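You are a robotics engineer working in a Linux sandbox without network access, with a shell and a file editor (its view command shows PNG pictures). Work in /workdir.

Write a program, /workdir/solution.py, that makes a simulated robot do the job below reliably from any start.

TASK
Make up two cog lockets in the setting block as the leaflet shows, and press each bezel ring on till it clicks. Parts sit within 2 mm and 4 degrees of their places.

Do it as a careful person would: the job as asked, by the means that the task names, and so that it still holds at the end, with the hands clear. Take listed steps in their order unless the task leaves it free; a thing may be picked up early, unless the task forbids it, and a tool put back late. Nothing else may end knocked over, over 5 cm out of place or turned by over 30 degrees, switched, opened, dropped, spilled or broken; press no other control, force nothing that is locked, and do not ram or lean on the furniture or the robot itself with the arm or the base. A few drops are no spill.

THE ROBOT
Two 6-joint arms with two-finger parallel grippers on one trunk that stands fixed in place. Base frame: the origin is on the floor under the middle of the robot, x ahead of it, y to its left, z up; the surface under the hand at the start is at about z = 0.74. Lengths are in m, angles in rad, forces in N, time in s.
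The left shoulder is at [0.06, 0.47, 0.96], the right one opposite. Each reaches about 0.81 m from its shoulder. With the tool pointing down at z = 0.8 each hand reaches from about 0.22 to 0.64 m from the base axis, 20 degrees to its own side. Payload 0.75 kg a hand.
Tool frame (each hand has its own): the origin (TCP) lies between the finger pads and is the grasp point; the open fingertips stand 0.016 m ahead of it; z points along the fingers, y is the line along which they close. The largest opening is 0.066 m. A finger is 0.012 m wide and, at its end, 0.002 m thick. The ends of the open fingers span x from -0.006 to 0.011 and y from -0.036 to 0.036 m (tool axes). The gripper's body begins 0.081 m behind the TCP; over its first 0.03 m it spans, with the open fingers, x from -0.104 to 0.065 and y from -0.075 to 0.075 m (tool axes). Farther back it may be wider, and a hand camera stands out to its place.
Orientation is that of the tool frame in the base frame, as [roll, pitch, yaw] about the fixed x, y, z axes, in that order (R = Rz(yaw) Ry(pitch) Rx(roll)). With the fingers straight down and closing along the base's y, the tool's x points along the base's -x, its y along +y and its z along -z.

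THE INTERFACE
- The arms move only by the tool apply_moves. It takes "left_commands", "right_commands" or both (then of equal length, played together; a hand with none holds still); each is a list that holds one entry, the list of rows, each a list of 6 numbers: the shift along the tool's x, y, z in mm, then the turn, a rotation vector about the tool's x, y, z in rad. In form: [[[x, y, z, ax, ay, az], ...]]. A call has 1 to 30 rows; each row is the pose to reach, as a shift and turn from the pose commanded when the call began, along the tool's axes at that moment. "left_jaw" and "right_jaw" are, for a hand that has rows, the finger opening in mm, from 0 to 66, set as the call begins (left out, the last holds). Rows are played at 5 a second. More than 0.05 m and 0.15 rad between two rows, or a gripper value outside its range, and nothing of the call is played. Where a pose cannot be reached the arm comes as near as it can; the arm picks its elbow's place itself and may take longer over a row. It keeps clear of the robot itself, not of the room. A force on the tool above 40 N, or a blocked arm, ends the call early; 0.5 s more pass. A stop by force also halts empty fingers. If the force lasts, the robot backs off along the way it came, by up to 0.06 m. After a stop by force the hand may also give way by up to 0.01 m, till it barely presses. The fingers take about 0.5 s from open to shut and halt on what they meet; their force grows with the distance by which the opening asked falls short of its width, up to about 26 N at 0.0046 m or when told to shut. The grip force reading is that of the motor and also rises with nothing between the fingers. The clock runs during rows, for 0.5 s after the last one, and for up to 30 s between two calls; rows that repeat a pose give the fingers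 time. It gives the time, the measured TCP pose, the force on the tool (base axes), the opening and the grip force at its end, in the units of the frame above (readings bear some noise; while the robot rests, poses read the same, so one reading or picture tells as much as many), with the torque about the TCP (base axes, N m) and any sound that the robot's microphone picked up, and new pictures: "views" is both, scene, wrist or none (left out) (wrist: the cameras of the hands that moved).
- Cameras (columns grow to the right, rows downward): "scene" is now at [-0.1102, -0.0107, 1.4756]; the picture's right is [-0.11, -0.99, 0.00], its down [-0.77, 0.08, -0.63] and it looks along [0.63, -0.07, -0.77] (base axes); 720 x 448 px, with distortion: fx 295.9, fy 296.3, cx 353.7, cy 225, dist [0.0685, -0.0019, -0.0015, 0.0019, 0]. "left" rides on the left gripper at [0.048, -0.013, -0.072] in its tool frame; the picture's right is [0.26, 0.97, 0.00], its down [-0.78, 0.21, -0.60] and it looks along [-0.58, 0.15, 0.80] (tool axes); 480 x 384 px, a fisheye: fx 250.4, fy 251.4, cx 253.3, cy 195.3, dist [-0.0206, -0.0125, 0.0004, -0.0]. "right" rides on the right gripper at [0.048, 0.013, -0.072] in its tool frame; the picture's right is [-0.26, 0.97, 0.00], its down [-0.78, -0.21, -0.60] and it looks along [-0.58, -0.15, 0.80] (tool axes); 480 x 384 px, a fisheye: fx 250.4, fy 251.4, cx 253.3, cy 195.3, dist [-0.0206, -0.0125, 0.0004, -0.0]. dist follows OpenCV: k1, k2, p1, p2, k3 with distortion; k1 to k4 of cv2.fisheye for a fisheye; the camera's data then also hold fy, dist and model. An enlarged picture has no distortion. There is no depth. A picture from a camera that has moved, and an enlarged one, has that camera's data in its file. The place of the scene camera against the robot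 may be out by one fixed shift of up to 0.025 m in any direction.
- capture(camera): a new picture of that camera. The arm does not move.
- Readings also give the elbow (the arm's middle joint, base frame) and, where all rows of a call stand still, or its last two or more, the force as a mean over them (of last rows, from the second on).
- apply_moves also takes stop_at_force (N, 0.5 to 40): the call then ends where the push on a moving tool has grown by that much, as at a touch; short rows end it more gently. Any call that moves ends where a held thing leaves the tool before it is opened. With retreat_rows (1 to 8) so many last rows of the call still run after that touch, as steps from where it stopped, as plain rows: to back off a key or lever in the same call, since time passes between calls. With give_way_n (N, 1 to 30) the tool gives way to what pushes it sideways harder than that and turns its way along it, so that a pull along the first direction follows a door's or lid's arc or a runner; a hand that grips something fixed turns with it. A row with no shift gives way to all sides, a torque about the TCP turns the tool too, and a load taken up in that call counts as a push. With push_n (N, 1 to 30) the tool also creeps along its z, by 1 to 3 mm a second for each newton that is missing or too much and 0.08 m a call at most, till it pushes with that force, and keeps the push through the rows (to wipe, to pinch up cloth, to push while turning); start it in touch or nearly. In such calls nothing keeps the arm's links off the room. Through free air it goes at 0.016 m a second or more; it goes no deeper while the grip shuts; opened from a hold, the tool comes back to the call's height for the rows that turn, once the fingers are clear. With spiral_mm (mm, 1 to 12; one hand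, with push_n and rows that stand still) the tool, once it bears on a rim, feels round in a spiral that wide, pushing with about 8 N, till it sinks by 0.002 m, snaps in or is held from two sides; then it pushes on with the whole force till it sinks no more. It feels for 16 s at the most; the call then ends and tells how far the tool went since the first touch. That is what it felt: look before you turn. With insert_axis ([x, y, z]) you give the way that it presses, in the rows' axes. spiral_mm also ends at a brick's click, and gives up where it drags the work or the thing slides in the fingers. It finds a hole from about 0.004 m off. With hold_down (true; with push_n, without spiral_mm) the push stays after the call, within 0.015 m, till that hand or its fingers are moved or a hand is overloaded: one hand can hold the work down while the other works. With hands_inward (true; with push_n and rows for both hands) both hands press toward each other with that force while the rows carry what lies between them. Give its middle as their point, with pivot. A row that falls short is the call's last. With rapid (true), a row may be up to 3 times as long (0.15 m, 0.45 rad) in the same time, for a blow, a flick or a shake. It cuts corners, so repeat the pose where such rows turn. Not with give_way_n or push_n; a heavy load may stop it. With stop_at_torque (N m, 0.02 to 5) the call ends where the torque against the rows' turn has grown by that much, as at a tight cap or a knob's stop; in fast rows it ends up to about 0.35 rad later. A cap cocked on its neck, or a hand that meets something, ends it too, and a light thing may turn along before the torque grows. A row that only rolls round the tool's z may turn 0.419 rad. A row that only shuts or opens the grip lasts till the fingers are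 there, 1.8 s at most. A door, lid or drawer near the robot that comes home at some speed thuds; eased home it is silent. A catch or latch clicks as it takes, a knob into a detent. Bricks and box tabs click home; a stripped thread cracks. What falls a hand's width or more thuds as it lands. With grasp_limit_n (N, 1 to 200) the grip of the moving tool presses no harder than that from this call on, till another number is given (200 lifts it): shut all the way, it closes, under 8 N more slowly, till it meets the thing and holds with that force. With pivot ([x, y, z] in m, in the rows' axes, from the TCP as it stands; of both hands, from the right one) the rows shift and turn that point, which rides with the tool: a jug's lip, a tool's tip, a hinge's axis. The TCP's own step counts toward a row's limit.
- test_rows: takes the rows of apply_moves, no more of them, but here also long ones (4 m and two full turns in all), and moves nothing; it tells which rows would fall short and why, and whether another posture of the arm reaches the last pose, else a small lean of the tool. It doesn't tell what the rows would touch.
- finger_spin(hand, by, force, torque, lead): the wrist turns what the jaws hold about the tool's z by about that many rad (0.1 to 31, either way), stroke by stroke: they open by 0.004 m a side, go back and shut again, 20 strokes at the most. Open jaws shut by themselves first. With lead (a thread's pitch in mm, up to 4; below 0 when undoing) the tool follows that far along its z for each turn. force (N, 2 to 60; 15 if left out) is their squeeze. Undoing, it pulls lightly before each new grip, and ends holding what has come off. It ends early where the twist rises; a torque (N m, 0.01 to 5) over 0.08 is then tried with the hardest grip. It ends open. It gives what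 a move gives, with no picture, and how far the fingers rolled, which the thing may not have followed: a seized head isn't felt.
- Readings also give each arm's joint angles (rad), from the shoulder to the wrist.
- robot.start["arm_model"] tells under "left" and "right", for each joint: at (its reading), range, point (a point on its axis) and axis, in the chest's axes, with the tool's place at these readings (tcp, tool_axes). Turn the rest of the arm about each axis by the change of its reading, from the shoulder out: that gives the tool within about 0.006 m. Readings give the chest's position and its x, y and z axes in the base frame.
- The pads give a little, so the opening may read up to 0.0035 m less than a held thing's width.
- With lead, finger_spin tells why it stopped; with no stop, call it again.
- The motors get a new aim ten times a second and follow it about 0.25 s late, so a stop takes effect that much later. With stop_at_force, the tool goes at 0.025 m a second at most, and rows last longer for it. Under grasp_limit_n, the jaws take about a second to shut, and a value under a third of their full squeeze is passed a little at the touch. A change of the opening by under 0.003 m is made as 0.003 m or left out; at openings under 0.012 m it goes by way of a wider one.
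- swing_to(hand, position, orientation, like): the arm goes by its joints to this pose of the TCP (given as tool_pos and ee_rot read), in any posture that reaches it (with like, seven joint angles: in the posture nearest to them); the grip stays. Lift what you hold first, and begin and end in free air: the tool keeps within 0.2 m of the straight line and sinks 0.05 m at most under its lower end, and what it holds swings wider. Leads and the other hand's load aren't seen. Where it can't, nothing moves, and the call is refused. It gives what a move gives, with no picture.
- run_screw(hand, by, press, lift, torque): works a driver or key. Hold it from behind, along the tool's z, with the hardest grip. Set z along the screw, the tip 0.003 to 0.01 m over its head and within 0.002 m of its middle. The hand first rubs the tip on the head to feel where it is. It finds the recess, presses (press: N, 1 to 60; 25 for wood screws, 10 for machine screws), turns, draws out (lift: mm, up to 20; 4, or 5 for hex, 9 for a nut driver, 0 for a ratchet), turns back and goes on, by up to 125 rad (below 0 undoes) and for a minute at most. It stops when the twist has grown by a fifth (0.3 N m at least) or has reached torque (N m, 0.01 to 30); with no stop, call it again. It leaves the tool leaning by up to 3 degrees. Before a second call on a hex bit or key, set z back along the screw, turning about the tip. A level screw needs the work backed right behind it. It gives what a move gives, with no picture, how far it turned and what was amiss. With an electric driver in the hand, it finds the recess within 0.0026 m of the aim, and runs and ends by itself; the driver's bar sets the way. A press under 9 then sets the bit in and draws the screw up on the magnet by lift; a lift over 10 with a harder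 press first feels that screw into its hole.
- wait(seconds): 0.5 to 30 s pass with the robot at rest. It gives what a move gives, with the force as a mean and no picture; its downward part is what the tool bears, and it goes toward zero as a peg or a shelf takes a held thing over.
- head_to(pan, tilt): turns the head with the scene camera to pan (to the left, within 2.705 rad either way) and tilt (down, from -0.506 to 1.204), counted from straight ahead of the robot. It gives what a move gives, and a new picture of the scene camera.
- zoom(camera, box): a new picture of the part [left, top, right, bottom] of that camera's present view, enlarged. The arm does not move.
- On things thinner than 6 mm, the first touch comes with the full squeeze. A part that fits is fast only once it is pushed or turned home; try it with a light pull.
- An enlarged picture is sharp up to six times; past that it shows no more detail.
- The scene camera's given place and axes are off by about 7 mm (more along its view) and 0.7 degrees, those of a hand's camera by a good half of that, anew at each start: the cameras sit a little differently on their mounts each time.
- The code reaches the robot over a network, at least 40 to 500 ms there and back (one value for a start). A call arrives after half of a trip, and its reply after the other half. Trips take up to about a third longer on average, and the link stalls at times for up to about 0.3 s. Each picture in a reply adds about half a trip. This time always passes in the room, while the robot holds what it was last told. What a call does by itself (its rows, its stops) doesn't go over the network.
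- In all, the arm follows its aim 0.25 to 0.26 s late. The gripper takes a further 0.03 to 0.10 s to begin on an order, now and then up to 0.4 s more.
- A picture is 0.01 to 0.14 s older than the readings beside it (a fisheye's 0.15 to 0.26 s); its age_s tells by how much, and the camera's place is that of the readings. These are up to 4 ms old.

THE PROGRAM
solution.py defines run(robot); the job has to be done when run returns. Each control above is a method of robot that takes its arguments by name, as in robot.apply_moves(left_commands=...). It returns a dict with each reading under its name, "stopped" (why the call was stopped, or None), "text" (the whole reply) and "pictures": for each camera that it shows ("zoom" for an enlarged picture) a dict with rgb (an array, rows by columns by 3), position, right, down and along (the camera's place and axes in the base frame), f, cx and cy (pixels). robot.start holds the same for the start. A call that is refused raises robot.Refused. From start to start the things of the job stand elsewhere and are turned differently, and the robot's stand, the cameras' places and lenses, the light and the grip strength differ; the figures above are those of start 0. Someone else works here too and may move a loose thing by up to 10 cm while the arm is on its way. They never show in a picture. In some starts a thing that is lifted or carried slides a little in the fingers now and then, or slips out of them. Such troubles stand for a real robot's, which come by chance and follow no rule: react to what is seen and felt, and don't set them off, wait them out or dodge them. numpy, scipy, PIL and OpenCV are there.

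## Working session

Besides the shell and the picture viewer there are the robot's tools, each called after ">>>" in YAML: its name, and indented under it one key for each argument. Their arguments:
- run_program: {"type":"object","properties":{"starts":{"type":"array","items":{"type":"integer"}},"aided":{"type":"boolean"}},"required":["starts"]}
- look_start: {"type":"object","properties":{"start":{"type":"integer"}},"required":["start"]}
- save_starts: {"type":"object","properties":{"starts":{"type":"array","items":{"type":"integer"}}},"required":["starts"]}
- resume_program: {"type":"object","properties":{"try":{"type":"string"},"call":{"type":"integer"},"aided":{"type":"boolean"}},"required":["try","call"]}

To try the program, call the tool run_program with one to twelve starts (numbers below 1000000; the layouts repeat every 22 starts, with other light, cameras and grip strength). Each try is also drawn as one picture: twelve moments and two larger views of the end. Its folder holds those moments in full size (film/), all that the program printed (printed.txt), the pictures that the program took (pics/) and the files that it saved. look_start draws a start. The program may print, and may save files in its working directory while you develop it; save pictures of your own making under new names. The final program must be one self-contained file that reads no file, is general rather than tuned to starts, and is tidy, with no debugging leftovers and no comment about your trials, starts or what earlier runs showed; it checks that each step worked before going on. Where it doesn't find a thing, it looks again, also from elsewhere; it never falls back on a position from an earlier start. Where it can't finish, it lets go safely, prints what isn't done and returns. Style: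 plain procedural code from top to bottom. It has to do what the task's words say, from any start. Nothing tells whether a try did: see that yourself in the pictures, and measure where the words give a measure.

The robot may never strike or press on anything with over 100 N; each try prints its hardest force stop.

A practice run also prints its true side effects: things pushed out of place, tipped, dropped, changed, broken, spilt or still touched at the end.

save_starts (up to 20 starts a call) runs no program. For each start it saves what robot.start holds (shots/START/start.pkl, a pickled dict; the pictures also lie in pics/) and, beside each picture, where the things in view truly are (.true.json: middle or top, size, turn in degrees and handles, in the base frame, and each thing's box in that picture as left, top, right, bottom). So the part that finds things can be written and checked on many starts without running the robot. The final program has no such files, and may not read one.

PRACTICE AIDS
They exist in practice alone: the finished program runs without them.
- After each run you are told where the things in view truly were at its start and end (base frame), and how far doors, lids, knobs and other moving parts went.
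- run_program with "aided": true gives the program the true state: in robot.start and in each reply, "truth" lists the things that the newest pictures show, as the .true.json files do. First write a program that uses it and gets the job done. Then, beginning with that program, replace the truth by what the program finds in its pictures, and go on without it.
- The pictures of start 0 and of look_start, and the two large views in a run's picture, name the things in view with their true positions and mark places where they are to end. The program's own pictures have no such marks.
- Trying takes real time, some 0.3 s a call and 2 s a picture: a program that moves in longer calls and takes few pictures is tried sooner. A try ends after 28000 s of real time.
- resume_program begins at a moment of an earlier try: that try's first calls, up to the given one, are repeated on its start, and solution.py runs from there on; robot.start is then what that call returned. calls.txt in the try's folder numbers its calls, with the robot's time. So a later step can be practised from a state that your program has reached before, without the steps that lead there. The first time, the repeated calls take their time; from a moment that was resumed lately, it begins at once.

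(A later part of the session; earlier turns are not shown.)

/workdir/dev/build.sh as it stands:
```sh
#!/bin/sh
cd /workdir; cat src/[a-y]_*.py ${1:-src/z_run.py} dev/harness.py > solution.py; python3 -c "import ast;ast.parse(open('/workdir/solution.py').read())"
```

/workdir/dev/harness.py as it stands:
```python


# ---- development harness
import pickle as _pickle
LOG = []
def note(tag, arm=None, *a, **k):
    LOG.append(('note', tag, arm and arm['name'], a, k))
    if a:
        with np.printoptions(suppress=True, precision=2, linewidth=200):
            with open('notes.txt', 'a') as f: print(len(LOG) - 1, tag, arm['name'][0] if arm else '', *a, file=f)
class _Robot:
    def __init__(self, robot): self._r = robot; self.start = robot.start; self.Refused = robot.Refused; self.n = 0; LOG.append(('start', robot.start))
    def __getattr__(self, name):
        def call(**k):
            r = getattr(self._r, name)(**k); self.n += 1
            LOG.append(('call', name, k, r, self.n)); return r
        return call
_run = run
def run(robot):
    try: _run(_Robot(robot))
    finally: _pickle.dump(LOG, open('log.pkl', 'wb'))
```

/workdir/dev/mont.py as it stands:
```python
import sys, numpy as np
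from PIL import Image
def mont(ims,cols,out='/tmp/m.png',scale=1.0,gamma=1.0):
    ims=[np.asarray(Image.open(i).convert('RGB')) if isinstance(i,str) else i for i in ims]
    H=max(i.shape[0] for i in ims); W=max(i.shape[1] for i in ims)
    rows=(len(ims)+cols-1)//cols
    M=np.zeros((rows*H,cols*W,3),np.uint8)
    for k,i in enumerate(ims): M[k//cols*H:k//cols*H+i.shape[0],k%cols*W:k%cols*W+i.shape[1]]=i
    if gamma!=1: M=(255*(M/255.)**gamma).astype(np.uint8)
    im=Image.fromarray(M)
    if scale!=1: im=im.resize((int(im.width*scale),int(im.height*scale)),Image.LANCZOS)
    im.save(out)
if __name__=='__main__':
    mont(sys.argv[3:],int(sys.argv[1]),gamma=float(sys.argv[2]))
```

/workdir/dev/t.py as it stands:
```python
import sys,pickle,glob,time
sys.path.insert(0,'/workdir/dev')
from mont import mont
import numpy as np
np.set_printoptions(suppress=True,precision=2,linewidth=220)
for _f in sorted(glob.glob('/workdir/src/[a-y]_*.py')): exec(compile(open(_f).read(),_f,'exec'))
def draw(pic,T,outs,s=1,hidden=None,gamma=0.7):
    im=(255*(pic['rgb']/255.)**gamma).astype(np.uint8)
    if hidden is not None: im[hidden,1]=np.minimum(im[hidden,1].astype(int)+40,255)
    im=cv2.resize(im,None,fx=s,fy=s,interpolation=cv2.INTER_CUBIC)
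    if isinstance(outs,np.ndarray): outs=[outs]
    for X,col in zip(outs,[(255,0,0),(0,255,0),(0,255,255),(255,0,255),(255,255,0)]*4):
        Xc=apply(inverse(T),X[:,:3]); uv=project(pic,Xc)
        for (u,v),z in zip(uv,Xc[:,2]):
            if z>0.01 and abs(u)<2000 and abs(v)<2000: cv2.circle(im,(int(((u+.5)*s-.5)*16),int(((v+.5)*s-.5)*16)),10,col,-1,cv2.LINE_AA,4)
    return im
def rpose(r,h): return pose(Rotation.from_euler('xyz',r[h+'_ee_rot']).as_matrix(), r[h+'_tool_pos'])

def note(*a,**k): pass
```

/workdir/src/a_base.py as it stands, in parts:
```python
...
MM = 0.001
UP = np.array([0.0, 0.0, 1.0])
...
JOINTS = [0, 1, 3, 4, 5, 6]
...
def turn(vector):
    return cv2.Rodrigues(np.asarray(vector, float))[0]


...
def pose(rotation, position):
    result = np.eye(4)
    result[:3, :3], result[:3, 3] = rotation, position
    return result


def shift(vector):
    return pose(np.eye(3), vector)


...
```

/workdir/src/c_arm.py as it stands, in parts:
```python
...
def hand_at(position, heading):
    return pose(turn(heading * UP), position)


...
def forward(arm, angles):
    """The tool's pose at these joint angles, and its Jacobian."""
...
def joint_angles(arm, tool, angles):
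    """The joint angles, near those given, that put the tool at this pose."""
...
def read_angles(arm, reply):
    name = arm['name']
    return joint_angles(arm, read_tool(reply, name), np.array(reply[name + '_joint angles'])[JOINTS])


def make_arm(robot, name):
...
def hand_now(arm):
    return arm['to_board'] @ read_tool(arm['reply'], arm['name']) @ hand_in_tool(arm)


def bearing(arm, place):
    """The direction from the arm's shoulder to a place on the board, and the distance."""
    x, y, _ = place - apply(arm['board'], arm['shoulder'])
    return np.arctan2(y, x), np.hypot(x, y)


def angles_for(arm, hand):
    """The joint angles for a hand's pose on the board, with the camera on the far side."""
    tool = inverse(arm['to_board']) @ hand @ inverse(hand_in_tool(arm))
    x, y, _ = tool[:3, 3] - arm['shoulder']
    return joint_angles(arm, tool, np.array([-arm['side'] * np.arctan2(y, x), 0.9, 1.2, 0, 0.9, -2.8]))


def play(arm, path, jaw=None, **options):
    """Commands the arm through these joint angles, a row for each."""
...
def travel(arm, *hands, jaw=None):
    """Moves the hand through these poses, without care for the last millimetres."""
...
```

>>> run_program:
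  starts: [0]
  aided: true

```text
start 0: the program crashed; ended at 510 s after 248 calls; force stops 0; side effects: none; picture: runs/007_start0/film.png
truly, at the start (base frame, m): locket case middle [0.471, 0.045, 0.765], turned -90.0 degrees; finished brass disc middle [0.467, 0.125, 0.761], turned -90.0 degrees; copper cog middle [0.579, -0.035, 0.762], turned -90.0 degrees; domed lens middle [0.562, 0.045, 0.765], turned -90.0 degrees; locket case middle [0.471, -0.245, 0.765], turned -90.0 degrees; finished brass disc middle [0.467, -0.325, 0.761], turned -90.0 degrees; copper cog middle [0.579, -0.165, 0.762], turned -90.0 degrees; domed lens middle [0.562, -0.245, 0.765], turned -90.0 degrees; bezel ring middle [0.562, 0.128, 0.764], turned -90.0 degrees; bezel ring middle [0.562, -0.328, 0.764], turned -90.0 degrees; setting block middle [0.482, -0.1, 0.762], turned -90.0 degrees; blue job board middle [0.517, -0.1, 0.752], turned -90.0 degrees; locket leaflet middle [0.768, -0.165, 0.873], turned -95.0 degrees
truly, at the end (base frame, m): locket case middle [0.487, -0.054, 0.777], turned -90.0 degrees; finished brass disc middle [0.482, -0.054, 0.776], turned -90.0 degrees; copper cog middle [0.579, -0.035, 0.762], turned -90.0 degrees; domed lens middle [0.562, 0.045, 0.765], turned -90.0 degrees; locket case middle [0.487, -0.146, 0.777], turned -90.0 degrees; finished brass disc middle [0.482, -0.146, 0.776], turned -90.0 degrees; copper cog middle [0.481, -0.146, 0.778], turned -93.0 degrees; domed lens middle [0.562, -0.245, 0.765], turned -90.0 degrees; bezel ring middle [0.562, 0.128, 0.764], turned -90.0 degrees; bezel ring middle [0.562, -0.328, 0.764], turned -90.0 degrees; setting block middle [0.482, -0.1, 0.762], turned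 -90.0 degrees; blue job board middle [0.517, -0.1, 0.752], turned -90.0 degrees; locket leaflet middle [0.768, -0.165, 0.873], turned -95.0 degrees; wax tin middle [0.462, -0.71, 0.748], turned -90.0 degrees; pendant box middle [0.372, -0.71, 0.749], turned -86.0 degrees
truly, parts that move: teal mailer left inner wall turns from 90 (shut) to 0 (open) degrees: -0 at the start, -0 to -0 on the way, -0 at the end; teal mailer left wall top turns from 90 (shut) to 0 (open) degrees: -0 at the start, -0 to -0 on the way, -0 at the end
Traceback (most recent call last):
  File "solution.py", line 637, in run
    try: _run(_Robot(robot))
         ~~~~^^^^^^^^^^^^^^^
  File "solution.py", line 616, in run
    move_part(arms, taken, kind, side, cases)
    ~~~~~~~~~^^^^^^^^^^^^^^^^^^^^^^^^^^^^^^^^
  File "solution.py", line 552, in move_part
    travel(arm, shift(0.055 * UP) @ hand_for(stand, want, heading), jaw=width + 14 * MM)
    ~~~~~~^^^^^^^^^^^^^^^^^^^^^^^^^^^^^^^^^^^^^^^^^^^^^^^^^^^^^^^^^^^^^^^^^^^^^^^^^^^^^^
  File "solution.py", line 434, in travel
    path += ramp(arm, path[-1], angles_for(arm, hand))
                                ~~~~~~~~~~^^^^^^^^^^^
  File "solution.py", line 403, in angles_for
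    return joint_angles(arm, tool, np.array([-arm['side'] * np.arctan2(y, x), 0.9, 1.2, 0, 0.9, -2.8]))
  File "solution.py", line 355, in joint_angles
    raise Trouble(f"the {arm['name']} arm cannot reach its goal")
<run_path>.Trouble: the left arm cannot reach its goal
```

```bash
cd /workdir; cut -c1-150 runs/007_start0/notes.txt | grep -v settle | head -150
```

```text
6 fingers r 1.0 [ 3.49  0.8  -0.06]
9 look r 0.94 [-1.39 -5.17 -2.88] [-0.9  -0.45  2.57]
13 fingers l 1.0 [ 0.13  3.72 -3.13]
16 look l 0.94 [14.27 -4.11 -9.99] [ 3.38  2.02 -1.13]
17 PART r case -1 0.3317080455237787
20 look r 0.81 [ 5.76 -0.85  3.17] [-0.03  0.14 -0.03]
26 look r 0.65 [-0.25  1.55 -1.18] [ 0.2  -0.01  0.02]
29 locate  0.95 [ -15.32 -145.32   18.46] -0.03135566157288023
38 locate  0.95 [ -15.33 -145.56   18.89] -0.08575281374524611
39 before grip r [-0.48 -1.05 -3.32]
43 locate  0.93 [ -15.78 -144.72   18.48] 0.3662011869470203
44 gripped r [ 0.66  0.04 -1.84] 50.7 7.0
48 locate  0.88 [ -20.13 -147.81   58.75] 0.04363794585123471
49 lifted r [ 0.73  0.06 -1.84] 50.7
52 look r 0.79 [ 4.05 -1.52  1.77] [0.13 0.28 0.17]
60 look r 0.7 [ 0.95  0.47 -0.23] [ 0.    0.21 -0.08]
63 locate  0.6 [  0.47 -45.68  31.81] -0.00011051482291877297
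78 locate  0.95 [  0.43 -45.9   31.27] -6.135613669910097e-05
79 above r [1.23 1.42 5.94]
83 locate  0.96 [  0.62 -45.81  31.2 ] -5.5641087140137186e-05
84 down r [1.66 1.22 1.83] hand z 3.6724527142025853 [-0.7, -0.2, 7.6]
88 locate  0.94 [  0.42 -46.16  31.22] -5.846769707636771e-05
89 down r [ 2.22 -0.09  1.9 ] hand z 3.732975169688277 [0.5, 0.3, 9.2]
93 locate  0.96 [  0.26 -46.18  31.07] -4.440176689597639e-05
94 down r [-0.19  0.21  1.98] hand z 3.8176989082961756 [-0.9, 0.2, 7.6]
98 locate  0.96 [  0.54 -46.19  31.12] -4.9190557162615715e-05
99 released r [-0.64  1.59  2.07] 54.6
103 look r 0.78 [-1.29  0.47  0.51] [ 0.04 -0.45 -0.05]
106 locate  0.97 [  0.04 -45.43  31.38] -7.041644280711746e-05
109 PART l case 1 -0.6398704971169118
112 look l 0.75 [ 5.46 -2.76  5.62] [ 0.25 -0.86  0.33]
126 look l 0.59 [ 1.43 -2.99 -0.13] [ 0.04 -0.26  0.05]
129 locate  0.98 [-15.3  144.97  18.86] 0.03744011814369242
144 locate  0.94 [-15.5  145.91  19.25] 0.10120338847091143
145 before grip l [ 3.07 -1.88 -1.19]
149 locate  0.93 [-14.56 147.33  19.12] 0.3551352799240279
150 gripped l [ 3.38 -0.03 -0.42] 50.4 6.2
154 locate  0.94 [-16.43 147.48  59.19] 0.3427211303974115
155 lifted l [ 3.43 -0.05 -0.45] 50.4
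158 look l 0.8 [0.16 3.71 6.12] [-0.22  0.29 -0.3 ]
174 look l 0.64 [ 2.19 -1.93  0.48] [0.14 0.09 0.15]
177 locate  0.63 [-0.72 45.91 28.12] 0.00025931429110908407
192 locate  0.96 [ 0.26 46.16 31.25] -2.5814911601583978e-05
193 above l [0.3  1.63 4.74]
197 locate  0.96 [-0.12 46.29 31.03] -5.356066057998456e-06
198 down l [ 1.11 -0.85  3.68] hand z 4.083182902589952 [-9.5, 11.5, 8.7]
202 locate  0.97 [ 0.01 46.07 31.33] -3.089235962424736e-05
203 down l [0.39 0.4  3.62] hand z 4.023378333117993 [-7.6, 12.8, 7.7]
207 locate  0.96 [ 0.14 45.97 31.18] -1.7823887129421178e-05
208 down l [-0.15 -0.    3.63] hand z 4.045167201549234 [-8.5, 12.9, 8.7]
212 locate  0.96 [ 0.11 46.12 31.31] -2.9583126650508458e-05
213 released l [-0.57 -1.4   3.76] 54.3
217 look l 0.69 [-1.57 -0.15 -0.12] [-0.24 -0.41  0.09]
220 locate  0.97 [ 0.02 45.15 31.46] -7.355838561750627e-05
223 PART r disc -1 0.17402937249576983
226 look r 0.72 [-7.15  0.35 -1.8 ] [-0.1   0.09  0.01]
232 look r 0.76 [ 0.02 -0.06 -0.95] [ 0.08 -0.14 -0.04]
235 locate  1.0 [ -15.34 -225.17   20.77] 2.3444142338633015e-05
248 locate  1.0 [ -15.25 -225.54   20.56] 3.977287430269076e-05
249 before grip r [-1.   -1.01  1.96]
253 locate  1.0 [ -15.03 -224.97   20.6 ] 3.806790361635599e-05
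254 gripped r [-0.45 -0.13  2.5 ] 39.199999999999996 5.5
258 locate  1.0 [ -20.95 -225.71   61.86] -0.532172309468096
259 lifted r [-0.32 -0.07  2.84] 39.199999999999996
262 look r 0.88 [ 6.44 -0.68  2.49] [0.29 0.29 0.53]
272 look r 0.7 [ 1.47  0.78 -0.32] [-0.23  0.3  -0.29]
275 locate  0.95 [  0.04 -45.96  31.07] -4.240607870154608e-05
290 locate  0.95 [  0.3  -45.8   31.07] -4.317524298599984e-05
291 above r [ 0.59 -0.12 17.83]
295 locate  0.94 [  0.02 -45.78  31.15] -4.937526762296362e-05
296 down r [ 4.47  1.37 14.49] hand z 11.653514491710544 [1.7, 0.7, 5.8]
300 locate  0.96 [  0.17 -46.04  31.46] -8.064472316068479e-05
301 down r [ 1.11  0.38 14.44] hand z 11.605991993026858 [0.1, 0.3, 5.9]
305 locate  0.95 [ -0.05 -46.03  31.32] -6.620925700299257e-05
306 down r [-1.11  1.02 14.29] hand z 11.448190714880631 [0.8, 1.4, 5.9]
310 locate  0.94 [  0.37 -46.17  31.09] -4.621319792789242e-05
311 down r [-0.64 -0.43 14.45] hand z 11.61046557781785 [1.0, 0.7, 5.5]
315 locate  0.95 [  0.19 -45.96  31.09] -4.521780127575047e-05
316 released r [ 0.01 -0.2  14.42] 43.1
320 look r 0.78 [-1.01  0.67  0.07] [-0.06 -0.14 -0.2 ]
323 locate  0.97 [ -0.1  -45.39  31.05] -3.847399419650225e-05
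326 PART l disc 1 -0.5392757392644725
329 look l 0.72 [ -3.93  -0.28 -11.38] [0.45 0.19 0.02]
337 look l 0.79 [ 2.18 -1.27  0.57] [-0.18  0.02  0.22]
340 locate  1.0 [-15.44 224.82  20.68] 3.383370221533475e-05
355 locate  0.98 [-16.29 225.58  20.61] 3.948620293918874e-05
356 before grip l [-0.06 -2.03  2.15]
360 locate  0.92 [-15.22 225.19  21.05] 2.820183182021203e-07
361 gripped l [0.12 0.11 2.43] 39.5 3.8
365 locate  0.97 [-18.22 224.35  62.54] -0.1095983458010382
366 lifted l [0.3  0.17 2.58] 39.5
369 look l 0.87 [-0.08  4.86 11.2 ] [-0.13  0.08 -0.38]
377 look l 0.75 [ 1.73 -0.9   1.24] [0.05 0.   0.24]
380 locate  0.95 [ 0.09 46.59 31.15] -5.624945206574362e-05
395 locate  0.96 [-0.21 47.17 31.62] -0.00010354567819682742
396 above l [-0.29  0.82 16.06]
400 locate  0.95 [-0.29 47.48 31.61] -0.00010328398360729856
401 down l [ 1.72  1.2  14.45] hand z 11.863640600362658 [-7.3, 9.8, 5.1]
405 locate  0.95 [-0.56 47.34 31.38] -8.045590529084067e-05
406 down l [ 0.7  -1.16 14.27] hand z 11.681223379673296 [-3.3, 4.2, 4.2]
410 locate  0.95 [-0.4  47.47 31.63] -0.00010555682968921897
411 down l [-1.1   0.58 14.24] hand z 11.66094255642476 [-6.2, 8.8, 5.0]
415 locate  0.96 [-0.56 47.59 31.61] -0.00010365219400781891
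416 down l [-0.37 -0.38 14.32] hand z 11.736821845611068 [-5.4, 9.0, 4.2]
420 locate  0.95 [-0.53 47.61 31.57] -9.935199082465207e-05
421 released l [ 0.29 -0.46 14.56] 43.4
425 look l 0.75 [-0.6  -1.55 -0.46] [-0.04 -0.21  0.01]
428 locate  0.97 [-0.02 45.07 31.27] -5.8435487904216546e-05
431 PART r cog -1 0.3516134821603936
434 look r 0.83 [ 1.17 -7.24 -1.41] [ 0.07  0.33 -0.16]
444 look r 0.86 [ 2.28  1.24 -1.82] [-0.49  0.37  0.01]
447 locate  0.97 [ 98.14 -65.79  19.16] -0.7301603701309022
462 locate  0.89 [ 98.3  -65.95  18.98] -0.7738037596553206
463 before grip r [ 0.01 -0.42  3.63]
467 locate  0.87 [ 98.36 -65.62  18.81] -0.8630470159641476
468 gripped r [-0.07 -0.1   3.75] 37.8 4.0
472 locate  0.9 [ 94.01 -69.16  55.21] -1.6928542706085612
473 lifted r [ 0.11 -0.11  4.11] 37.8
476 look r 0.88 [-2.61  4.06  2.12] [ 0.17 -0.91  0.1 ]
482 look r 0.72 [ 0.32  0.37 -0.26] [-0.09  0.17 -0.02]
485 locate  0.91 [  0.37 -45.92  31.15] -5.275230012716018e-05
500 locate  0.96 [  0.37 -46.04  31.18] -5.606338228203882e-05
501 above r [ 1.29  2.21 19.01]
505 locate  0.97 [  0.47 -46.13  31.09] -4.778932487376001e-05
506 down r [ 1.02  2.94 15.59] hand z 11.482172426816698 [0.2, 1.8, 6.1]
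510 locate  0.93 [  0.46 -46.07  31.16] -5.417003750849541e-05
511 down r [ 0.57  0.75 15.76] hand z 11.647494925486283 [0.6, 0.6, 5.9]
515 locate  0.93 [  0.43 -46.1   31.28] -6.589668554209016e-05
516 down r [ 0.03 -0.34 15.76] hand z 11.646863654051556 [-0.5, -0.5, 4.6]
520 locate  0.95 [  0.68 -46.34  31.14] -5.3783800599889236e-05
521 released r [-1.83  1.79 14.05] 42.6
525 look r 0.8 [-1.91  0.51  0.22] [ 0.17 -0.55 -0.04]
528 locate  0.97 [  0.04 -45.47  31.24] -5.9990879720517495e-05
531 PART l cog 1 -0.5984200189792979
```

View /workdir/runs/007_start0/film.png

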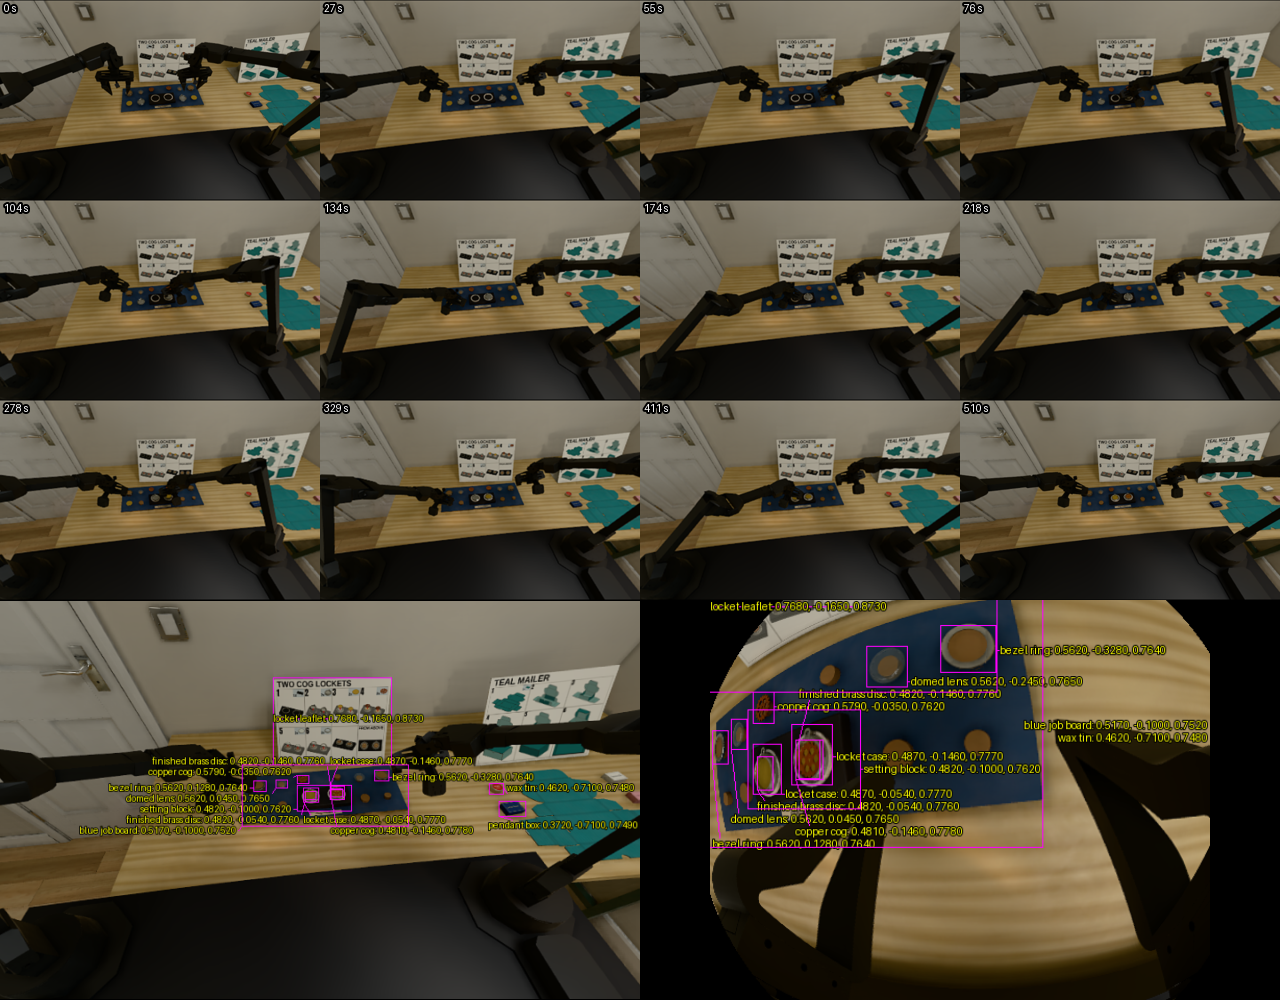

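```bash
cd /workdir; cut -c1-150 runs/007_start0/notes.txt | grep -E "settle|PART|down" | head -150; head -40 runs/007_start0/calls.txt | cut -c1-150
```

```text
17 PART r case -1 0.3317080455237787
22 settle r [3.69 3.05 5.86] [0. 0. 0. 0. 0. 0.]
24 settle r [-0.1   1.3   0.62] [-0.33  6.43  9.39 -6.74 -4.    6.11]
31 settle r [ 0.63 -0.71 -0.6 ] [ -2.1    6.05  14.75 -16.65 -11.97  15.98]
33 settle r [ 0.25 -0.79  1.1 ] [ -0.48   4.45  14.51 -11.96  -9.31  12.  ]
35 settle r [-0.31  0.29  0.3 ] [ -1.45   7.09  13.83   4.34 -12.98  -8.46]
56 settle r [-1.36  0.91 -1.55] [-0.48  8.27 11.14 -1.48 -7.83 -2.05]
58 settle r [-0.07  0.46 -0.81] [-1.79  5.65 11.92 -8.75 -8.12 11.27]
65 settle r [-0.44  0.52 -0.94] [ -2.91   3.81  14.1   -6.28 -10.55   8.81]
67 settle r [ 0.3  -2.96  0.18] [-4.96  1.84 14.   -0.56 -9.36  2.75]
69 settle r [0.08 2.17 0.44] [-0.68  5.7   7.36 -0.86 -7.23  3.51]
71 settle r [ 0.96 -0.15 -0.05] [ -3.92   3.21  13.77   0.33 -11.27  -0.32]
73 settle r [ 0.25  0.86 -0.34] [ -2.34   2.77  14.54  -3.62 -10.14   3.9 ]
75 settle r [-0.35  0.14  0.05] [ -3.26   1.39  16.38  -1.44 -10.98   2.79]
84 down r [1.66 1.22 1.83] hand z 3.6724527142025853 [-0.7, -0.2, 7.6]
89 down r [ 2.22 -0.09  1.9 ] hand z 3.732975169688277 [0.5, 0.3, 9.2]
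94 down r [-0.19  0.21  1.98] hand z 3.8176989082961756 [-0.9, 0.2, 7.6]
109 PART l case 1 -0.6398704971169118
114 settle l [ 1.3  -2.23  4.49] [0. 0. 0. 0. 0. 0.]
116 settle l [-0.72 -0.81  1.05] [  0.74   4.44   6.13 -11.71  -4.3   11.9 ]
118 settle l [-1.17  1.49 -2.71] [  0.09   5.74   8.74 -21.76  -9.7   21.69]
120 settle l [ 1.22 -0.73  2.26] [-1.64  4.5   0.47 -3.74 -1.87  6.57]
122 settle l [-0.8  -1.51  0.92] [-1.46  6.83  2.42  0.63 -2.26  1.81]
124 settle l [ 1.02 -0.13  0.99] [-3.65  7.14  5.85 -3.1  -6.5   3.  ]
131 settle l [ 0.16  1.89 -2.81] [-3.67  8.19  5.55  6.75 -4.12 -6.56]
133 settle l [-1.66 -0.24  0.04] [-0.48  3.78  6.65 -5.09 -6.49  7.95]
135 settle l [ 0.77  1.14 -0.36] [-2.19  6.01  2.33 -7.39 -4.43  6.69]
137 settle l [-1.68  0.85 -1.01] [-0.87  5.11  4.   -4.83 -8.66  8.25]
139 settle l [ 1.41 -3.3   2.55] [-1.53  6.55 -2.05 -7.08 -6.    9.05]
141 settle l [-1.14  2.34 -1.75] [-2.87  5.91  6.34 -8.21 -6.09 13.61]
162 settle l [ 0.37 -2.13  0.03] [-2.64  6.77 -0.75 -2.04 -4.98  3.23]
164 settle l [ 0.07  2.07 -1.04] [-4.21 -0.16 12.83 -1.34 -9.78  5.39]
166 settle l [-0.77  2.03 -2.56] [-1.84  3.77  2.14 -3.71 -4.44  8.78]
168 settle l [ 0.91 -2.96  2.51] [-1.13  3.32 -2.84 -4.58 -5.93  8.1 ]
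170 settle l [-0.46 -1.5  -0.03] [-1.81 -0.09 10.12 -7.53 -8.51 12.79]
172 settle l [ 1.42 -1.09  3.13] [ -3.19  -5.33  21.55 -10.74 -16.27  11.66]
179 settle l [-0.13  4.56 -1.95] [ -2.98  -1.55  20.76  -6.36 -11.25   8.46]
181 settle l [-1.31 -0.57 -2.06] [ -0.61   3.25   7.46  -2.34 -13.04   4.92]
183 settle l [-0.2   0.53 -1.64] [-2.31  1.45  4.27 -1.8  -7.26  5.31]
185 settle l [ 0.45 -0.36  0.91] [-1.67 -0.94  4.92 -4.53 -7.89  8.23]
187 settle l [ 0.73 -1.26  3.22] [ -0.78  -2.98  13.12 -10.06 -15.91  12.38]
189 settle l [ 0.93  0.45 -0.76] [ -2.5    1.47  11.32  -0.36 -12.05   4.04]
198 down l [ 1.11 -0.85  3.68] hand z 4.083182902589952 [-9.5, 11.5, 8.7]
203 down l [0.39 0.4  3.62] hand z 4.023378333117993 [-7.6, 12.8, 7.7]
208 down l [-0.15 -0.    3.63] hand z 4.045167201549234 [-8.5, 12.9, 8.7]
223 PART r disc -1 0.17402937249576983
228 settle r [-4.66  1.04  1.58] [ -0.62  -4.68  28.86  -8.19 -16.69  12.36]
230 settle r [-0.07  1.31 -0.11] [ -4.67   7.3   13.04 -15.99 -10.07   9.81]
237 settle r [ 0.15 -1.72  0.16] [ -5.89   6.51  14.06 -23.78  -9.07  17.74]
239 settle r [-1.13  1.58 -0.3 ] [ -3.45   7.72  12.04 -16.36  -8.6   13.6 ]
241 settle r [ 0.73 -1.22  0.26] [ -7.71   7.58  11.42 -14.78  -9.25   7.92]
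243 settle r [-1.12 -0.66 -1.08] [ -3.54   8.3   10.48 -21.19  -6.32  15.35]
245 settle r [ 0.16  0.23 -0.46] [ -3.71   7.63   6.86 -15.47  -3.79  11.8 ]
266 settle r [ 3.76 -2.03 -0.07] [ -3.96   6.82   7.05 -14.08  -2.9   10.61]
268 settle r [-0.88  0.51  1.15] [-0.47  1.87 14.82 -2.35 -8.22  2.07]
270 settle r [-0.55  0.15 -0.34] [ -1.79   4.39  14.59  -4.76 -11.09   7.41]
277 settle r [ 0.3  -0.9  -0.44] [-1.61  5.02 12.75 -6.47 -8.67  8.21]
279 settle r [-0.99 -0.58 -1.18] [-0.62  5.04 10.8  -3.78 -6.96  4.22]
281 settle r [0.23 0.66 0.85] [-0.89  3.97  9.71 -5.44 -8.77  5.78]
283 settle r [-0.3   1.33  0.35] [-1.16  4.63 11.35 -6.87 -9.55  8.9 ]
285 settle r [0.47 0.44 0.27] [-3.23  4.49 12.4  -6.02 -8.72  4.09]
287 settle r [-0.74 -0.8  -0.35] [-3.65  4.22 13.02 -3.98 -8.41  3.14]
296 down r [ 4.47  1.37 14.49] hand z 11.653514491710544 [1.7, 0.7, 5.8]
301 down r [ 1.11  0.38 14.44] hand z 11.605991993026858 [0.1, 0.3, 5.9]
306 down r [-1.11  1.02 14.29] hand z 11.448190714880631 [0.8, 1.4, 5.9]
311 down r [-0.64 -0.43 14.45] hand z 11.61046557781785 [1.0, 0.7, 5.5]
326 PART l disc 1 -0.5392757392644725
331 settle l [-2.99 -1.59  3.32] [  0.69  -5.45  23.8   -6.47 -18.45  12.86]
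333 settle l [-0.42  2.08 -1.17] [-3.59  5.93 10.24  0.13 -6.5  -0.4 ]
335 settle l [-1.   -0.42 -0.16] [  0.76   6.72   3.44 -15.92   0.94  15.52]
342 settle l [-0.73  0.64 -0.18] [ -1.77   6.95   3.26 -10.33  -1.66  10.44]
344 settle l [-0.77  0.69 -1.37] [-2.36  7.47  2.29 -6.41 -3.18  5.04]
346 settle l [ 2.23 -1.2   2.29] [-2.26  6.14 -0.52 -3.91 -0.27  2.05]
348 settle l [-0.17  2.83 -1.37] [ -0.85   7.12   6.32 -13.2   -4.36  12.9 ]
350 settle l [-2.1  -2.12 -0.3 ] [  2.91   7.01   2.42 -21.33  -4.6   23.25]
352 settle l [ 0.76  0.35 -0.34] [ -1.47   6.84   1.88 -26.82  -3.23  24.57]
373 settle l [ 2.7  -0.35  0.36] [ -1.19   5.78   4.04 -26.89  -6.13  26.08]
375 settle l [1.26 0.37 0.15] [ -3.26  -4.43  23.83  -8.29 -18.49  10.75]
382 settle l [ 1.63 -0.1   0.92] [ -1.91  -4.54  23.55  -6.2  -16.05   7.49]
384 settle l [-0.59  2.82 -3.23] [  1.1   -4.03  24.38 -11.05 -12.1   16.37]
386 settle l [-2.33 -1.91  0.03] [ 1.15 -2.49 12.11 -3.69 -8.08  6.74]
388 settle l [ 0.9   2.07 -0.39] [ -3.45  -6.12  20.82  -3.37 -17.05   8.24]
390 settle l [-0.57 -0.95  0.52] [  0.07  -4.23  17.16  -8.46 -18.09  12.96]
392 settle l [-0.89  0.11 -1.39] [ -1.    -1.78  12.5   -7.69 -11.55  12.19]
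401 down l [ 1.72  1.2  14.45] hand z 11.863640600362658 [-7.3, 9.8, 5.1]
406 down l [ 0.7  -1.16 14.27] hand z 11.681223379673296 [-3.3, 4.2, 4.2]
411 down l [-1.1   0.58 14.24] hand z 11.66094255642476 [-6.2, 8.8, 5.0]
416 down l [-0.37 -0.38 14.32] hand z 11.736821845611068 [-5.4, 9.0, 4.2]
431 PART r cog -1 0.3516134821603936
436 settle r [-1.11 -2.36 -0.5 ] [ -1.03  -3.16  26.53 -10.57 -13.24  13.86]
438 settle r [-2.63 -1.59 -1.87] [  1.22   1.21  16.53 -10.58  -9.03  13.69]
440 settle r [1.97 1.65 2.64] [  0.63   2.91   9.64 -10.68 -12.3   11.14]
442 settle r [-0.69  0.13  0.59] [ -0.66   3.17  15.57  -4.61 -12.23   4.04]
449 settle r [-3.2  -0.64 -2.79] [ -0.77   4.65  13.74  -6.04 -11.45   6.53]
451 settle r [2.1  0.38 2.06] [ -1.82   4.72   6.58 -12.21 -11.38  14.65]
453 settle r [-2.33 -0.15 -2.45] [ -0.46   5.14  11.36 -12.57 -11.7   11.84]
455 settle r [1.26 0.95 2.56] [-3.53  4.29  5.05 -2.72 -9.02 -0.11]
457 settle r [0.66 0.34 1.04] [ -1.95   7.26   6.43 -12.18  -6.54  13.16]
459 settle r [-0.63 -0.67 -2.78] [ -3.15   7.21  10.01  -5.57 -10.73   6.3 ]
480 settle r [0.81 0.21 0.99] [-2.87  3.02  9.8  -5.35 -9.86  1.57]
487 settle r [0.37 1.23 2.16] [-2.52  3.89 10.77 -2.44 -9.49  3.24]
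489 settle r [-0.16 -1.15 -1.04] [-2.33  7.36 11.08 -8.18 -7.12  7.51]
491 settle r [0.86 1.51 0.24] [-1.24  6.99  7.64 -3.69 -4.22  4.84]
493 settle r [-0.57 -1.83 -0.26] [-3.53  3.71 14.45  1.25 -8.75  0.98]
495 settle r [ 0.83 -0.8   0.95] [-0.3   6.65  8.83 -7.23 -5.85  7.56]
497 settle r [ 0.08  0.98 -0.55] [  1.46   7.87  10.78 -11.13 -10.1   12.89]
506 down r [ 1.02  2.94 15.59] hand z 11.482172426816698 [0.2, 1.8, 6.1]
511 down r [ 0.57  0.75 15.76] hand z 11.647494925486283 [0.6, 0.6, 5.9]
516 down r [ 0.03 -0.34 15.76] hand z 11.646863654051556 [-0.5, -0.5, 4.6]
531 PART l cog 1 -0.5984200189792979
1 0.1 s zoom
2 0.3 s zoom
3 6.3 s apply_moves
4 10.4 s apply_moves
5 10.6 s zoom
6 12.9 s apply_moves
7 13.1 s capture
8 20.6 s apply_moves
9 24.3 s apply_moves
10 24.5 s zoom
11 26.7 s apply_moves
12 26.8 s capture
13 30.7 s apply_moves
14 30.9 s capture
15 34.2 s apply_moves
16 37.9 s apply_moves
17 38.1 s capture
18 38.4 s zoom
19 42.0 s apply_moves
20 45.7 s apply_moves
21 49.6 s apply_moves
22 49.8 s zoom
23 52.7 s apply_moves
24 52.9 s zoom
25 54.5 s apply_moves
26 54.6 s zoom
27 57.2 s apply_moves
28 57.3 s capture
29 57.6 s zoom
30 61.0 s apply_moves
31 64.4 s apply_moves
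32 64.6 s capture
33 64.9 s zoom
34 68.4 s apply_moves
35 72.1 s apply_moves
36 75.8 s apply_moves
37 79.5 s apply_moves
38 83.2 s apply_moves
39 86.9 s apply_moves
40 87.0 s zoom
```

```bash
cd /workdir/dev; cat >> t.py <<'EOF'
def load(run):
    return pickle.load(open(glob.glob(f'/workdir/runs/{run}*/log.pkl')[0],'rb'))
def fake_arms(L):
    s=L[0][1]
    class R:
        start=s
        def zoom(self,camera,box): return [e[3] for e in L if e[0]=='call' and e[1]=='zoom' and e[2]['camera']==camera][0]
    return {n:make_arm(R(),n) for n in ('right','left')}
def commands(L):
    """yields index, name, args, reply, q_cmd, q_read"""
    A=fake_arms(L); T={n:forward(a,a['command'])[0] for n,a in A.items()}
    for i,e in enumerate(L):
        if e[0]=='call' and e[1]=='apply_moves':
            for n in A:
                if n+'_commands' in e[2]:
                    row=np.array(e[2][n+'_commands'][0][-1]); T[n]=T[n]@pose(turn(row[3:]),row[:3]/1000)
                    q=read_angles(A[n],e[3]); yield i,n,e[2],e[3],joint_angles(A[n],T[n],q),q,A[n]
EOF
cat > t4.py <<'EOF'
from t import *
L=load('007')
for i,n,a,r,qc,q,arm in commands(L):
    if i<260 and L[i+1][1]=='settle': print(i,n[0],len(a[n+'_commands'][0]),q,np.round((q-qc)*1000,1),(forward(arm,q)[0]-forward(arm,qc)[0])[:3,3]*1000,r[n+'_contact_force'], np.round((np.array(r[n+'_joint angles'])[JOINTS]-qc)*1000))
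EOF
python3 t4.py
```

```text
21 r 13 [ 0.54  0.46  1.96 -0.28  0.32 -2.63] [  0.4  -7.1 -10.4   7.5   4.4  -6.8] [3.71 2.69 5.78] [2.1, 0.7, 3.1] [  1.  -6. -12.  10.   4.  -9.]
23 r 15 [ 0.55  0.46  1.97 -0.28  0.32 -2.64] [  2.3  -6.  -15.3  17.8  12.9 -17.1] [3.42 3.73 5.81] [1.8, 1.7, 4.0] [  4.  -6. -16.  12.  11. -10.]
30 r 14 [ 0.54  0.5   1.98 -0.33  0.28 -2.58] [  0.3  -4.3 -14.5  11.4   9.  -11.6] [4.34 2.76 4.99] [2.3, 0.8, 3.8] [ -1.  -5. -16.  11.  10. -10.]
32 r 15 [ 0.54  0.49  1.98 -0.35  0.28 -2.57] [  1.6  -7.4 -13.8  -6.2  13.4  10.7] [4.44 2.12 6.12] [2.1, 0.6, 2.7] [  2.  -7. -14.  -3.  12.   6.]
34 r 16 [ 0.54  0.49  1.98 -0.32  0.27 -2.6 ] [-0.5 -9.5 -8.5  7.3  2.7 -4.4] [4.07 2.41 6.27] [2.5, 0.7, 3.6] [ -1. -10.  -9.   9.   4.  -7.]
55 r 13 [ 0.72  0.61  1.64 -0.32  0.53 -2.47] [  1.9  -5.4 -12.    9.6   8.1 -12.8] [1.88 3.59 5.72] [1.0, 1.5, 3.2] [  1.  -5. -13.  10.   8. -12.]
57 r 14 [ 0.72  0.61  1.64 -0.33  0.53 -2.45] [  4.   -2.  -16.3   3.8  13.   -6.3] [1.96 4.01 5.08] [1.5, -0.2, 3.7] [  5.  -2. -15.   4.  12.  -6.]
64 r 14 [ 0.72  0.62  1.65 -0.35  0.5  -2.44] [  5.2  -1.6 -14.   -0.1   9.2  -2.1] [1.66 4.3  4.5 ] [1.7, 1.5, 2.8] [  5.  -1. -16.   3.  10.  -5.]
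66 r 15 [ 0.71  0.62  1.66 -0.34  0.5  -2.44] [ 0.2 -6.1 -6.6  0.9  7.  -3.6] [1.86 1.3  4.75] [0.3, -0.2, 2.4] [-0. -6. -9.  1.  9. -2.]
68 r 15 [ 0.72  0.62  1.64 -0.34  0.51 -2.44] [  4.3  -2.9 -14.5  -0.5  11.7   0.8] [2.01 3.76 5.21] [1.4, 0.8, 3.2] [  4.  -3. -14.   1.  11.  -2.]
70 r 15 [ 0.71  0.62  1.65 -0.33  0.5  -2.45] [  0.8  -2.3 -15.3   7.6   9.   -8.1] [2.98 3.31 5.1 ] [1.1, 2.6, 3.7] [  1.  -2. -16.   5.   9.  -5.]
72 r 15 [ 0.72  0.62  1.65 -0.35  0.51 -2.44] [  4.2  -0.  -18.2  -0.7  11.8  -1.7] [2.77 4.29 4.78] [1.3, 0.9, 3.3] [  4.   0. -18.  -1.  12.  -2.]
74 r 15 [ 0.72  0.62  1.65 -0.34  0.51 -2.44] [  3.8  -1.6 -16.5   3.1  12.2  -4.2] [2.31 4.02 5.01] [1.5, 0.5, 2.3] [  4.  -1. -16.   4.  11.  -4.]
113 l 13 [ 0.86  0.71  1.49 -0.23  0.4  -2.71] [ -0.8  -4.9  -6.8  13.    4.8 -13.2] [ 1.23 -1.84  4.59] [-0.4, 1.8, 3.4] [ -2.  -5.  -7.  15.   7. -17.]
115 l 14 [ 0.86  0.72  1.49 -0.23  0.4  -2.71] [ -0.   -5.9  -9.   22.9  10.3 -22.8] [ 0.47 -2.42  5.2 ] [-2.3, 2.7, 2.7] [  1.  -6.  -8.  19.  11. -20.]
117 l 14 [ 0.86  0.72  1.5  -0.26  0.38 -2.68] [ 1.8 -4.4  0.5  1.7  1.  -4.9] [-0.6  -1.06  2.28] [-3.9, 4.8, 4.0] [ 1. -5. -0. -2.  2. -2.]
119 l 15 [ 0.86  0.72  1.49 -0.25  0.39 -2.69] [ 1.4 -7.1 -2.6 -1.1  2.3 -1.3] [ 0.63 -1.73  4.86] [-2.2, 1.9, 3.6] [ 2. -7. -2. -1.  3. -1.]
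121 l 14 [ 0.86  0.72  1.49 -0.24  0.4  -2.7 ] [ 3.9 -7.2 -6.2  3.5  7.  -3.1] [-0.25 -3.14  5.61] [-0.9, 1.5, 3.7] [ 5. -9. -6.  0.  5.  0.]
123 l 14 [ 0.86  0.72  1.49 -0.25  0.39 -2.69] [ 3.7 -8.3 -5.5 -7.8  3.9  7.6] [ 0.78 -3.04  6.5 ] [-0.4, 0.8, 3.4] [ 2. -9. -6. -3.  4.  1.]
130 l 14 [ 0.85  0.75  1.5  -0.24  0.36 -2.7 ] [ 0.1 -3.3 -6.8  6.4  6.8 -9.6] [ 1.05 -1.51  3.44] [-1.6, 3.0, 3.9] [ -1.  -4.  -7.   8.   7. -12.]
132 l 14 [ 0.86  0.74  1.51 -0.25  0.36 -2.68] [ 2.4 -6.3 -1.9  7.6  4.2 -6.6] [-0.61 -1.9   3.76] [-3.2, 4.4, 3.5] [ 2. -7. -2.  7.  6. -8.]
134 l 14 [ 0.86  0.74  1.5  -0.26  0.36 -2.69] [ 0.7 -5.  -4.2  4.5  9.1 -8.4] [ 0.32 -0.81  3.38] [-3.7, 3.8, 4.5] [ 2. -5. -4. -0.  9. -3.]
136 l 14 [ 0.86  0.74  1.51 -0.25  0.36 -2.69] [ 1.6 -6.7  2.7  7.3  5.7 -9.1] [-1.39 -0.16  2.34] [-4.2, 4.9, 4.3] [  0.  -6.   1.  11.   6. -13.]
138 l 14 [ 0.86  0.74  1.5  -0.25  0.36 -2.69] [  3.   -5.8  -7.3   8.3   6.1 -14.1] [ 0.13 -3.27  5.17] [-1.3, 1.5, 3.2] [  3.  -5.  -8.   8.   8. -14.]
140 l 14 [ 0.86  0.74  1.51 -0.26  0.36 -2.67] [ 2.6 -6.9  1.5  1.4  4.9 -2.1] [-1.11 -0.82  2.99] [-3.0, 4.3, 3.6] [ 2. -7.  1.  0.  6. -1.]
161 l 13 [ 0.96  1.01  0.88 -0.22  0.73 -2.67] [  4.4   0.9 -14.3   1.3  10.3  -5.6] [-1.09 -3.23  3.87] [-1.4, 2.0, 3.1] [  5.  -0. -13.   2.   9.  -6.]
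163 l 14 [ 0.95  1.    0.91 -0.22  0.71 -2.67] [ 1.6 -4.2 -1.   4.   3.8 -9.2] [-1.01 -1.05  2.7 ] [-4.7, 8.0, 3.0] [ 1. -4.  0.  5.  6. -8.]
165 l 14 [ 0.96  1.    0.9  -0.22  0.72 -2.67] [ 1.1 -3.3  3.4  4.7  6.1 -8. ] [-1.74  0.55  0.17] [-8.9, 12.9, 2.3] [ 1. -2.  2.  4.  7. -9.]
167 l 14 [ 0.96  1.01  0.88 -0.22  0.72 -2.67] [  1.9   0.5 -11.6   7.9   8.8 -13.3] [-0.78 -2.33  3.08] [-2.9, 4.4, 3.3] [  1.   1. -12.   8.  10. -13.]
169 l 14 [ 0.96  1.01  0.88 -0.22  0.73 -2.67] [  3.3   5.9 -22.8  11.1  17.1 -11.5] [-1.25 -3.58  2.86] [-1.9, 3.7, 3.0] [  4.   5. -22.   9.  16.  -8.]
171 l 14 [ 0.96  1.    0.9  -0.23  0.71 -2.66] [  3.    1.1 -20.7   5.9  10.7  -8.1] [ 0.13 -4.25  6.01] [0.5, -0.6, 3.6] [  3.   0. -17.   7.   8. -10.]
178 l 14 [ 0.95  0.99  0.95 -0.24  0.69 -2.65] [ 0.3 -3.8 -6.   1.9 13.2 -4.5] [0.02 0.01 3.48] [-6.9, 10.3, 4.7] [ 1. -3. -6.  4. 13. -6.]
180 l 14 [ 0.96  1.    0.94 -0.23  0.68 -2.66] [ 2.5 -1.3 -3.9  1.7  6.6 -5.3] [-1.22 -1.12  1.65] [-6.6, 8.4, 3.2] [ 1. -2. -2.  2.  6. -6.]
182 l 14 [ 0.96  1.    0.93 -0.23  0.69 -2.66] [ 1.6  1.2 -5.   4.8  8.  -8.6] [-1.23 -0.64  0.2 ] [-7.7, 13.3, 3.0] [ 1.  1. -5.  4.  9. -8.]
184 l 14 [ 0.96  1.    0.92 -0.23  0.7  -2.66] [  0.7   3.2 -14.   10.7  16.8 -12.8] [-0.75 -0.98  1.32] [-4.3, 8.5, 2.8] [  0.   3. -15.  13.  18. -14.]
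186 l 14 [ 0.96  0.99  0.94 -0.24  0.68 -2.65] [  2.7  -2.  -11.1  -0.7  11.6  -3.1] [-0.19 -1.94  4.47] [-1.5, 3.1, 3.2] [ 2. -5. -5. -1.  7. -4.]
188 l 14 [ 0.96  1.    0.93 -0.23  0.69 -2.66] [  0.3   2.  -16.5   4.8  15.1 -10.2] [ 0.71 -1.46  3.38] [-4.1, 7.0, 2.6] [  0.   1. -15.   5.  15. -10.]
227 r 13 [ 0.38  0.4   2.08 -0.23  0.31 -2.68] [  5.1  -8.6 -11.3  16.9   9.3  -9.5] [3.13 4.18 5.73] [1.8, 0.3, 3.5] [  4.  -8. -12.  20.   9. -13.]
229 r 15 [ 0.38  0.41  2.07 -0.23  0.32 -2.69] [  6.   -6.4 -14.2  24.6   9.  -18.6] [3.59 5.32 5.5 ] [2.0, 0.7, 4.1] [  7.  -6. -15.  22.  12. -17.]
236 r 14 [ 0.37  0.44  2.07 -0.28  0.29 -2.64] [  3.2  -7.9 -11.8  15.5   8.6 -13.1] [3.91 3.37 5.52] [1.7, 0.1, 2.8] [  4.  -8. -11.  16.   7. -14.]
238 r 15 [ 0.38  0.44  2.07 -0.27  0.29 -2.64] [  8.2  -7.6 -11.3  14.6   9.3  -7.3] [2.84 5.19 5.25] [1.0, 1.6, 2.5] [  8.  -7. -13.  12.   9.  -3.]
240 r 15 [ 0.37  0.44  2.07 -0.26  0.28 -2.66] [  3.1  -8.4 -10.4  21.9   6.  -16.2] [3.62 3.73 5.51] [1.6, 0.8, 3.7] [  5.  -9. -10.  23.   4. -16.]
242 r 15 [ 0.38  0.44  2.07 -0.28  0.29 -2.65] [  3.7  -7.6  -6.5  14.8   3.5 -11.4] [2.4  3.3  4.42] [0.6, 0.9, 3.9] [  4.  -7.  -7.  17.   2. -14.]
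244 r 15 [ 0.38  0.45  2.07 -0.27  0.29 -2.65] [ 4.2 -6.  -7.2 12.7  2.  -9.4] [2.65 3.59 4.07] [1.2, 0.0, 4.3] [  4.  -7.  -8.  13.   4. -10.]
```

```bash
cd /workdir; cat > dev/x2.py <<'EOF'
def run(robot):
    arm = make_arm(robot, 'right')
    arm['board'] = arm['to_board'] = shift([-0.482, 0.1, -0.74])
    place = np.array([-0.1, -0.2, 0.2])
    travel(arm, hand_at(place, bearing(arm, place)[0] - 0.25))
    arm['lean'] = 0.5
    H = hand_at(np.array([0, -0.045, 0.085]), 0.45)
    travel(arm, H)
    def rep(tag):
        r = arm['reply']; C = forward(arm, arm['command'])[0]
        note(tag, arm, r['time_s'], (hand_now(arm)[:3, 3] - H[:3, 3]) / MM, (read_angles(arm, r) - arm['command']) * 1000, r['right_contact_force'])
    def at(dz): return angles_for(arm, shift(dz * MM * UP) @ H)
    for _ in range(3): play(arm, [arm['command']] * 10); rep('rest')
    z = 0
    for step in (0.02, 0.2, 1.0):
        for k in range(6):
            z += step * (1 if k < 3 else -1)
            play(arm, [at(z)]); rep(f'tiny{step}')
        play(arm, [arm['command']]); rep('   still')
    for tag, zs, opt in (('fast', (15, 15, 5, 0), {}), ('slow', (15, 15, 12, 9, 6, 4, 2, 1, 0), {}), ('hold', (15, 15, 5, 0, 0, 0, 0, 0, 0), {}), ('saf', (15, 15, 5, 0), dict(stop_at_force=35))):
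        for k in range(7):
            play(arm, [at(z) for z in zs], **opt); rep(tag)
            if tag == 'fast': play(arm, [arm['command']]); rep('   still')
    for k in range(7):
        play(arm, [at(15)] * 2); play(arm, [at(0)]); rep('two')
    down = (forward(arm, arm['command'])[0][:3, :3].T @ -UP).tolist()
    try:
        play(arm, [arm['command']] * 2, push_n=2, insert_axis=down); rep('push'); print(arm['reply']['text'])
        play(arm, [arm['command']]); rep('   still')
    except robot.Refused as e: print(e)
EOF
dev/build.sh dev/x2.py
```

```text
(no output)
```

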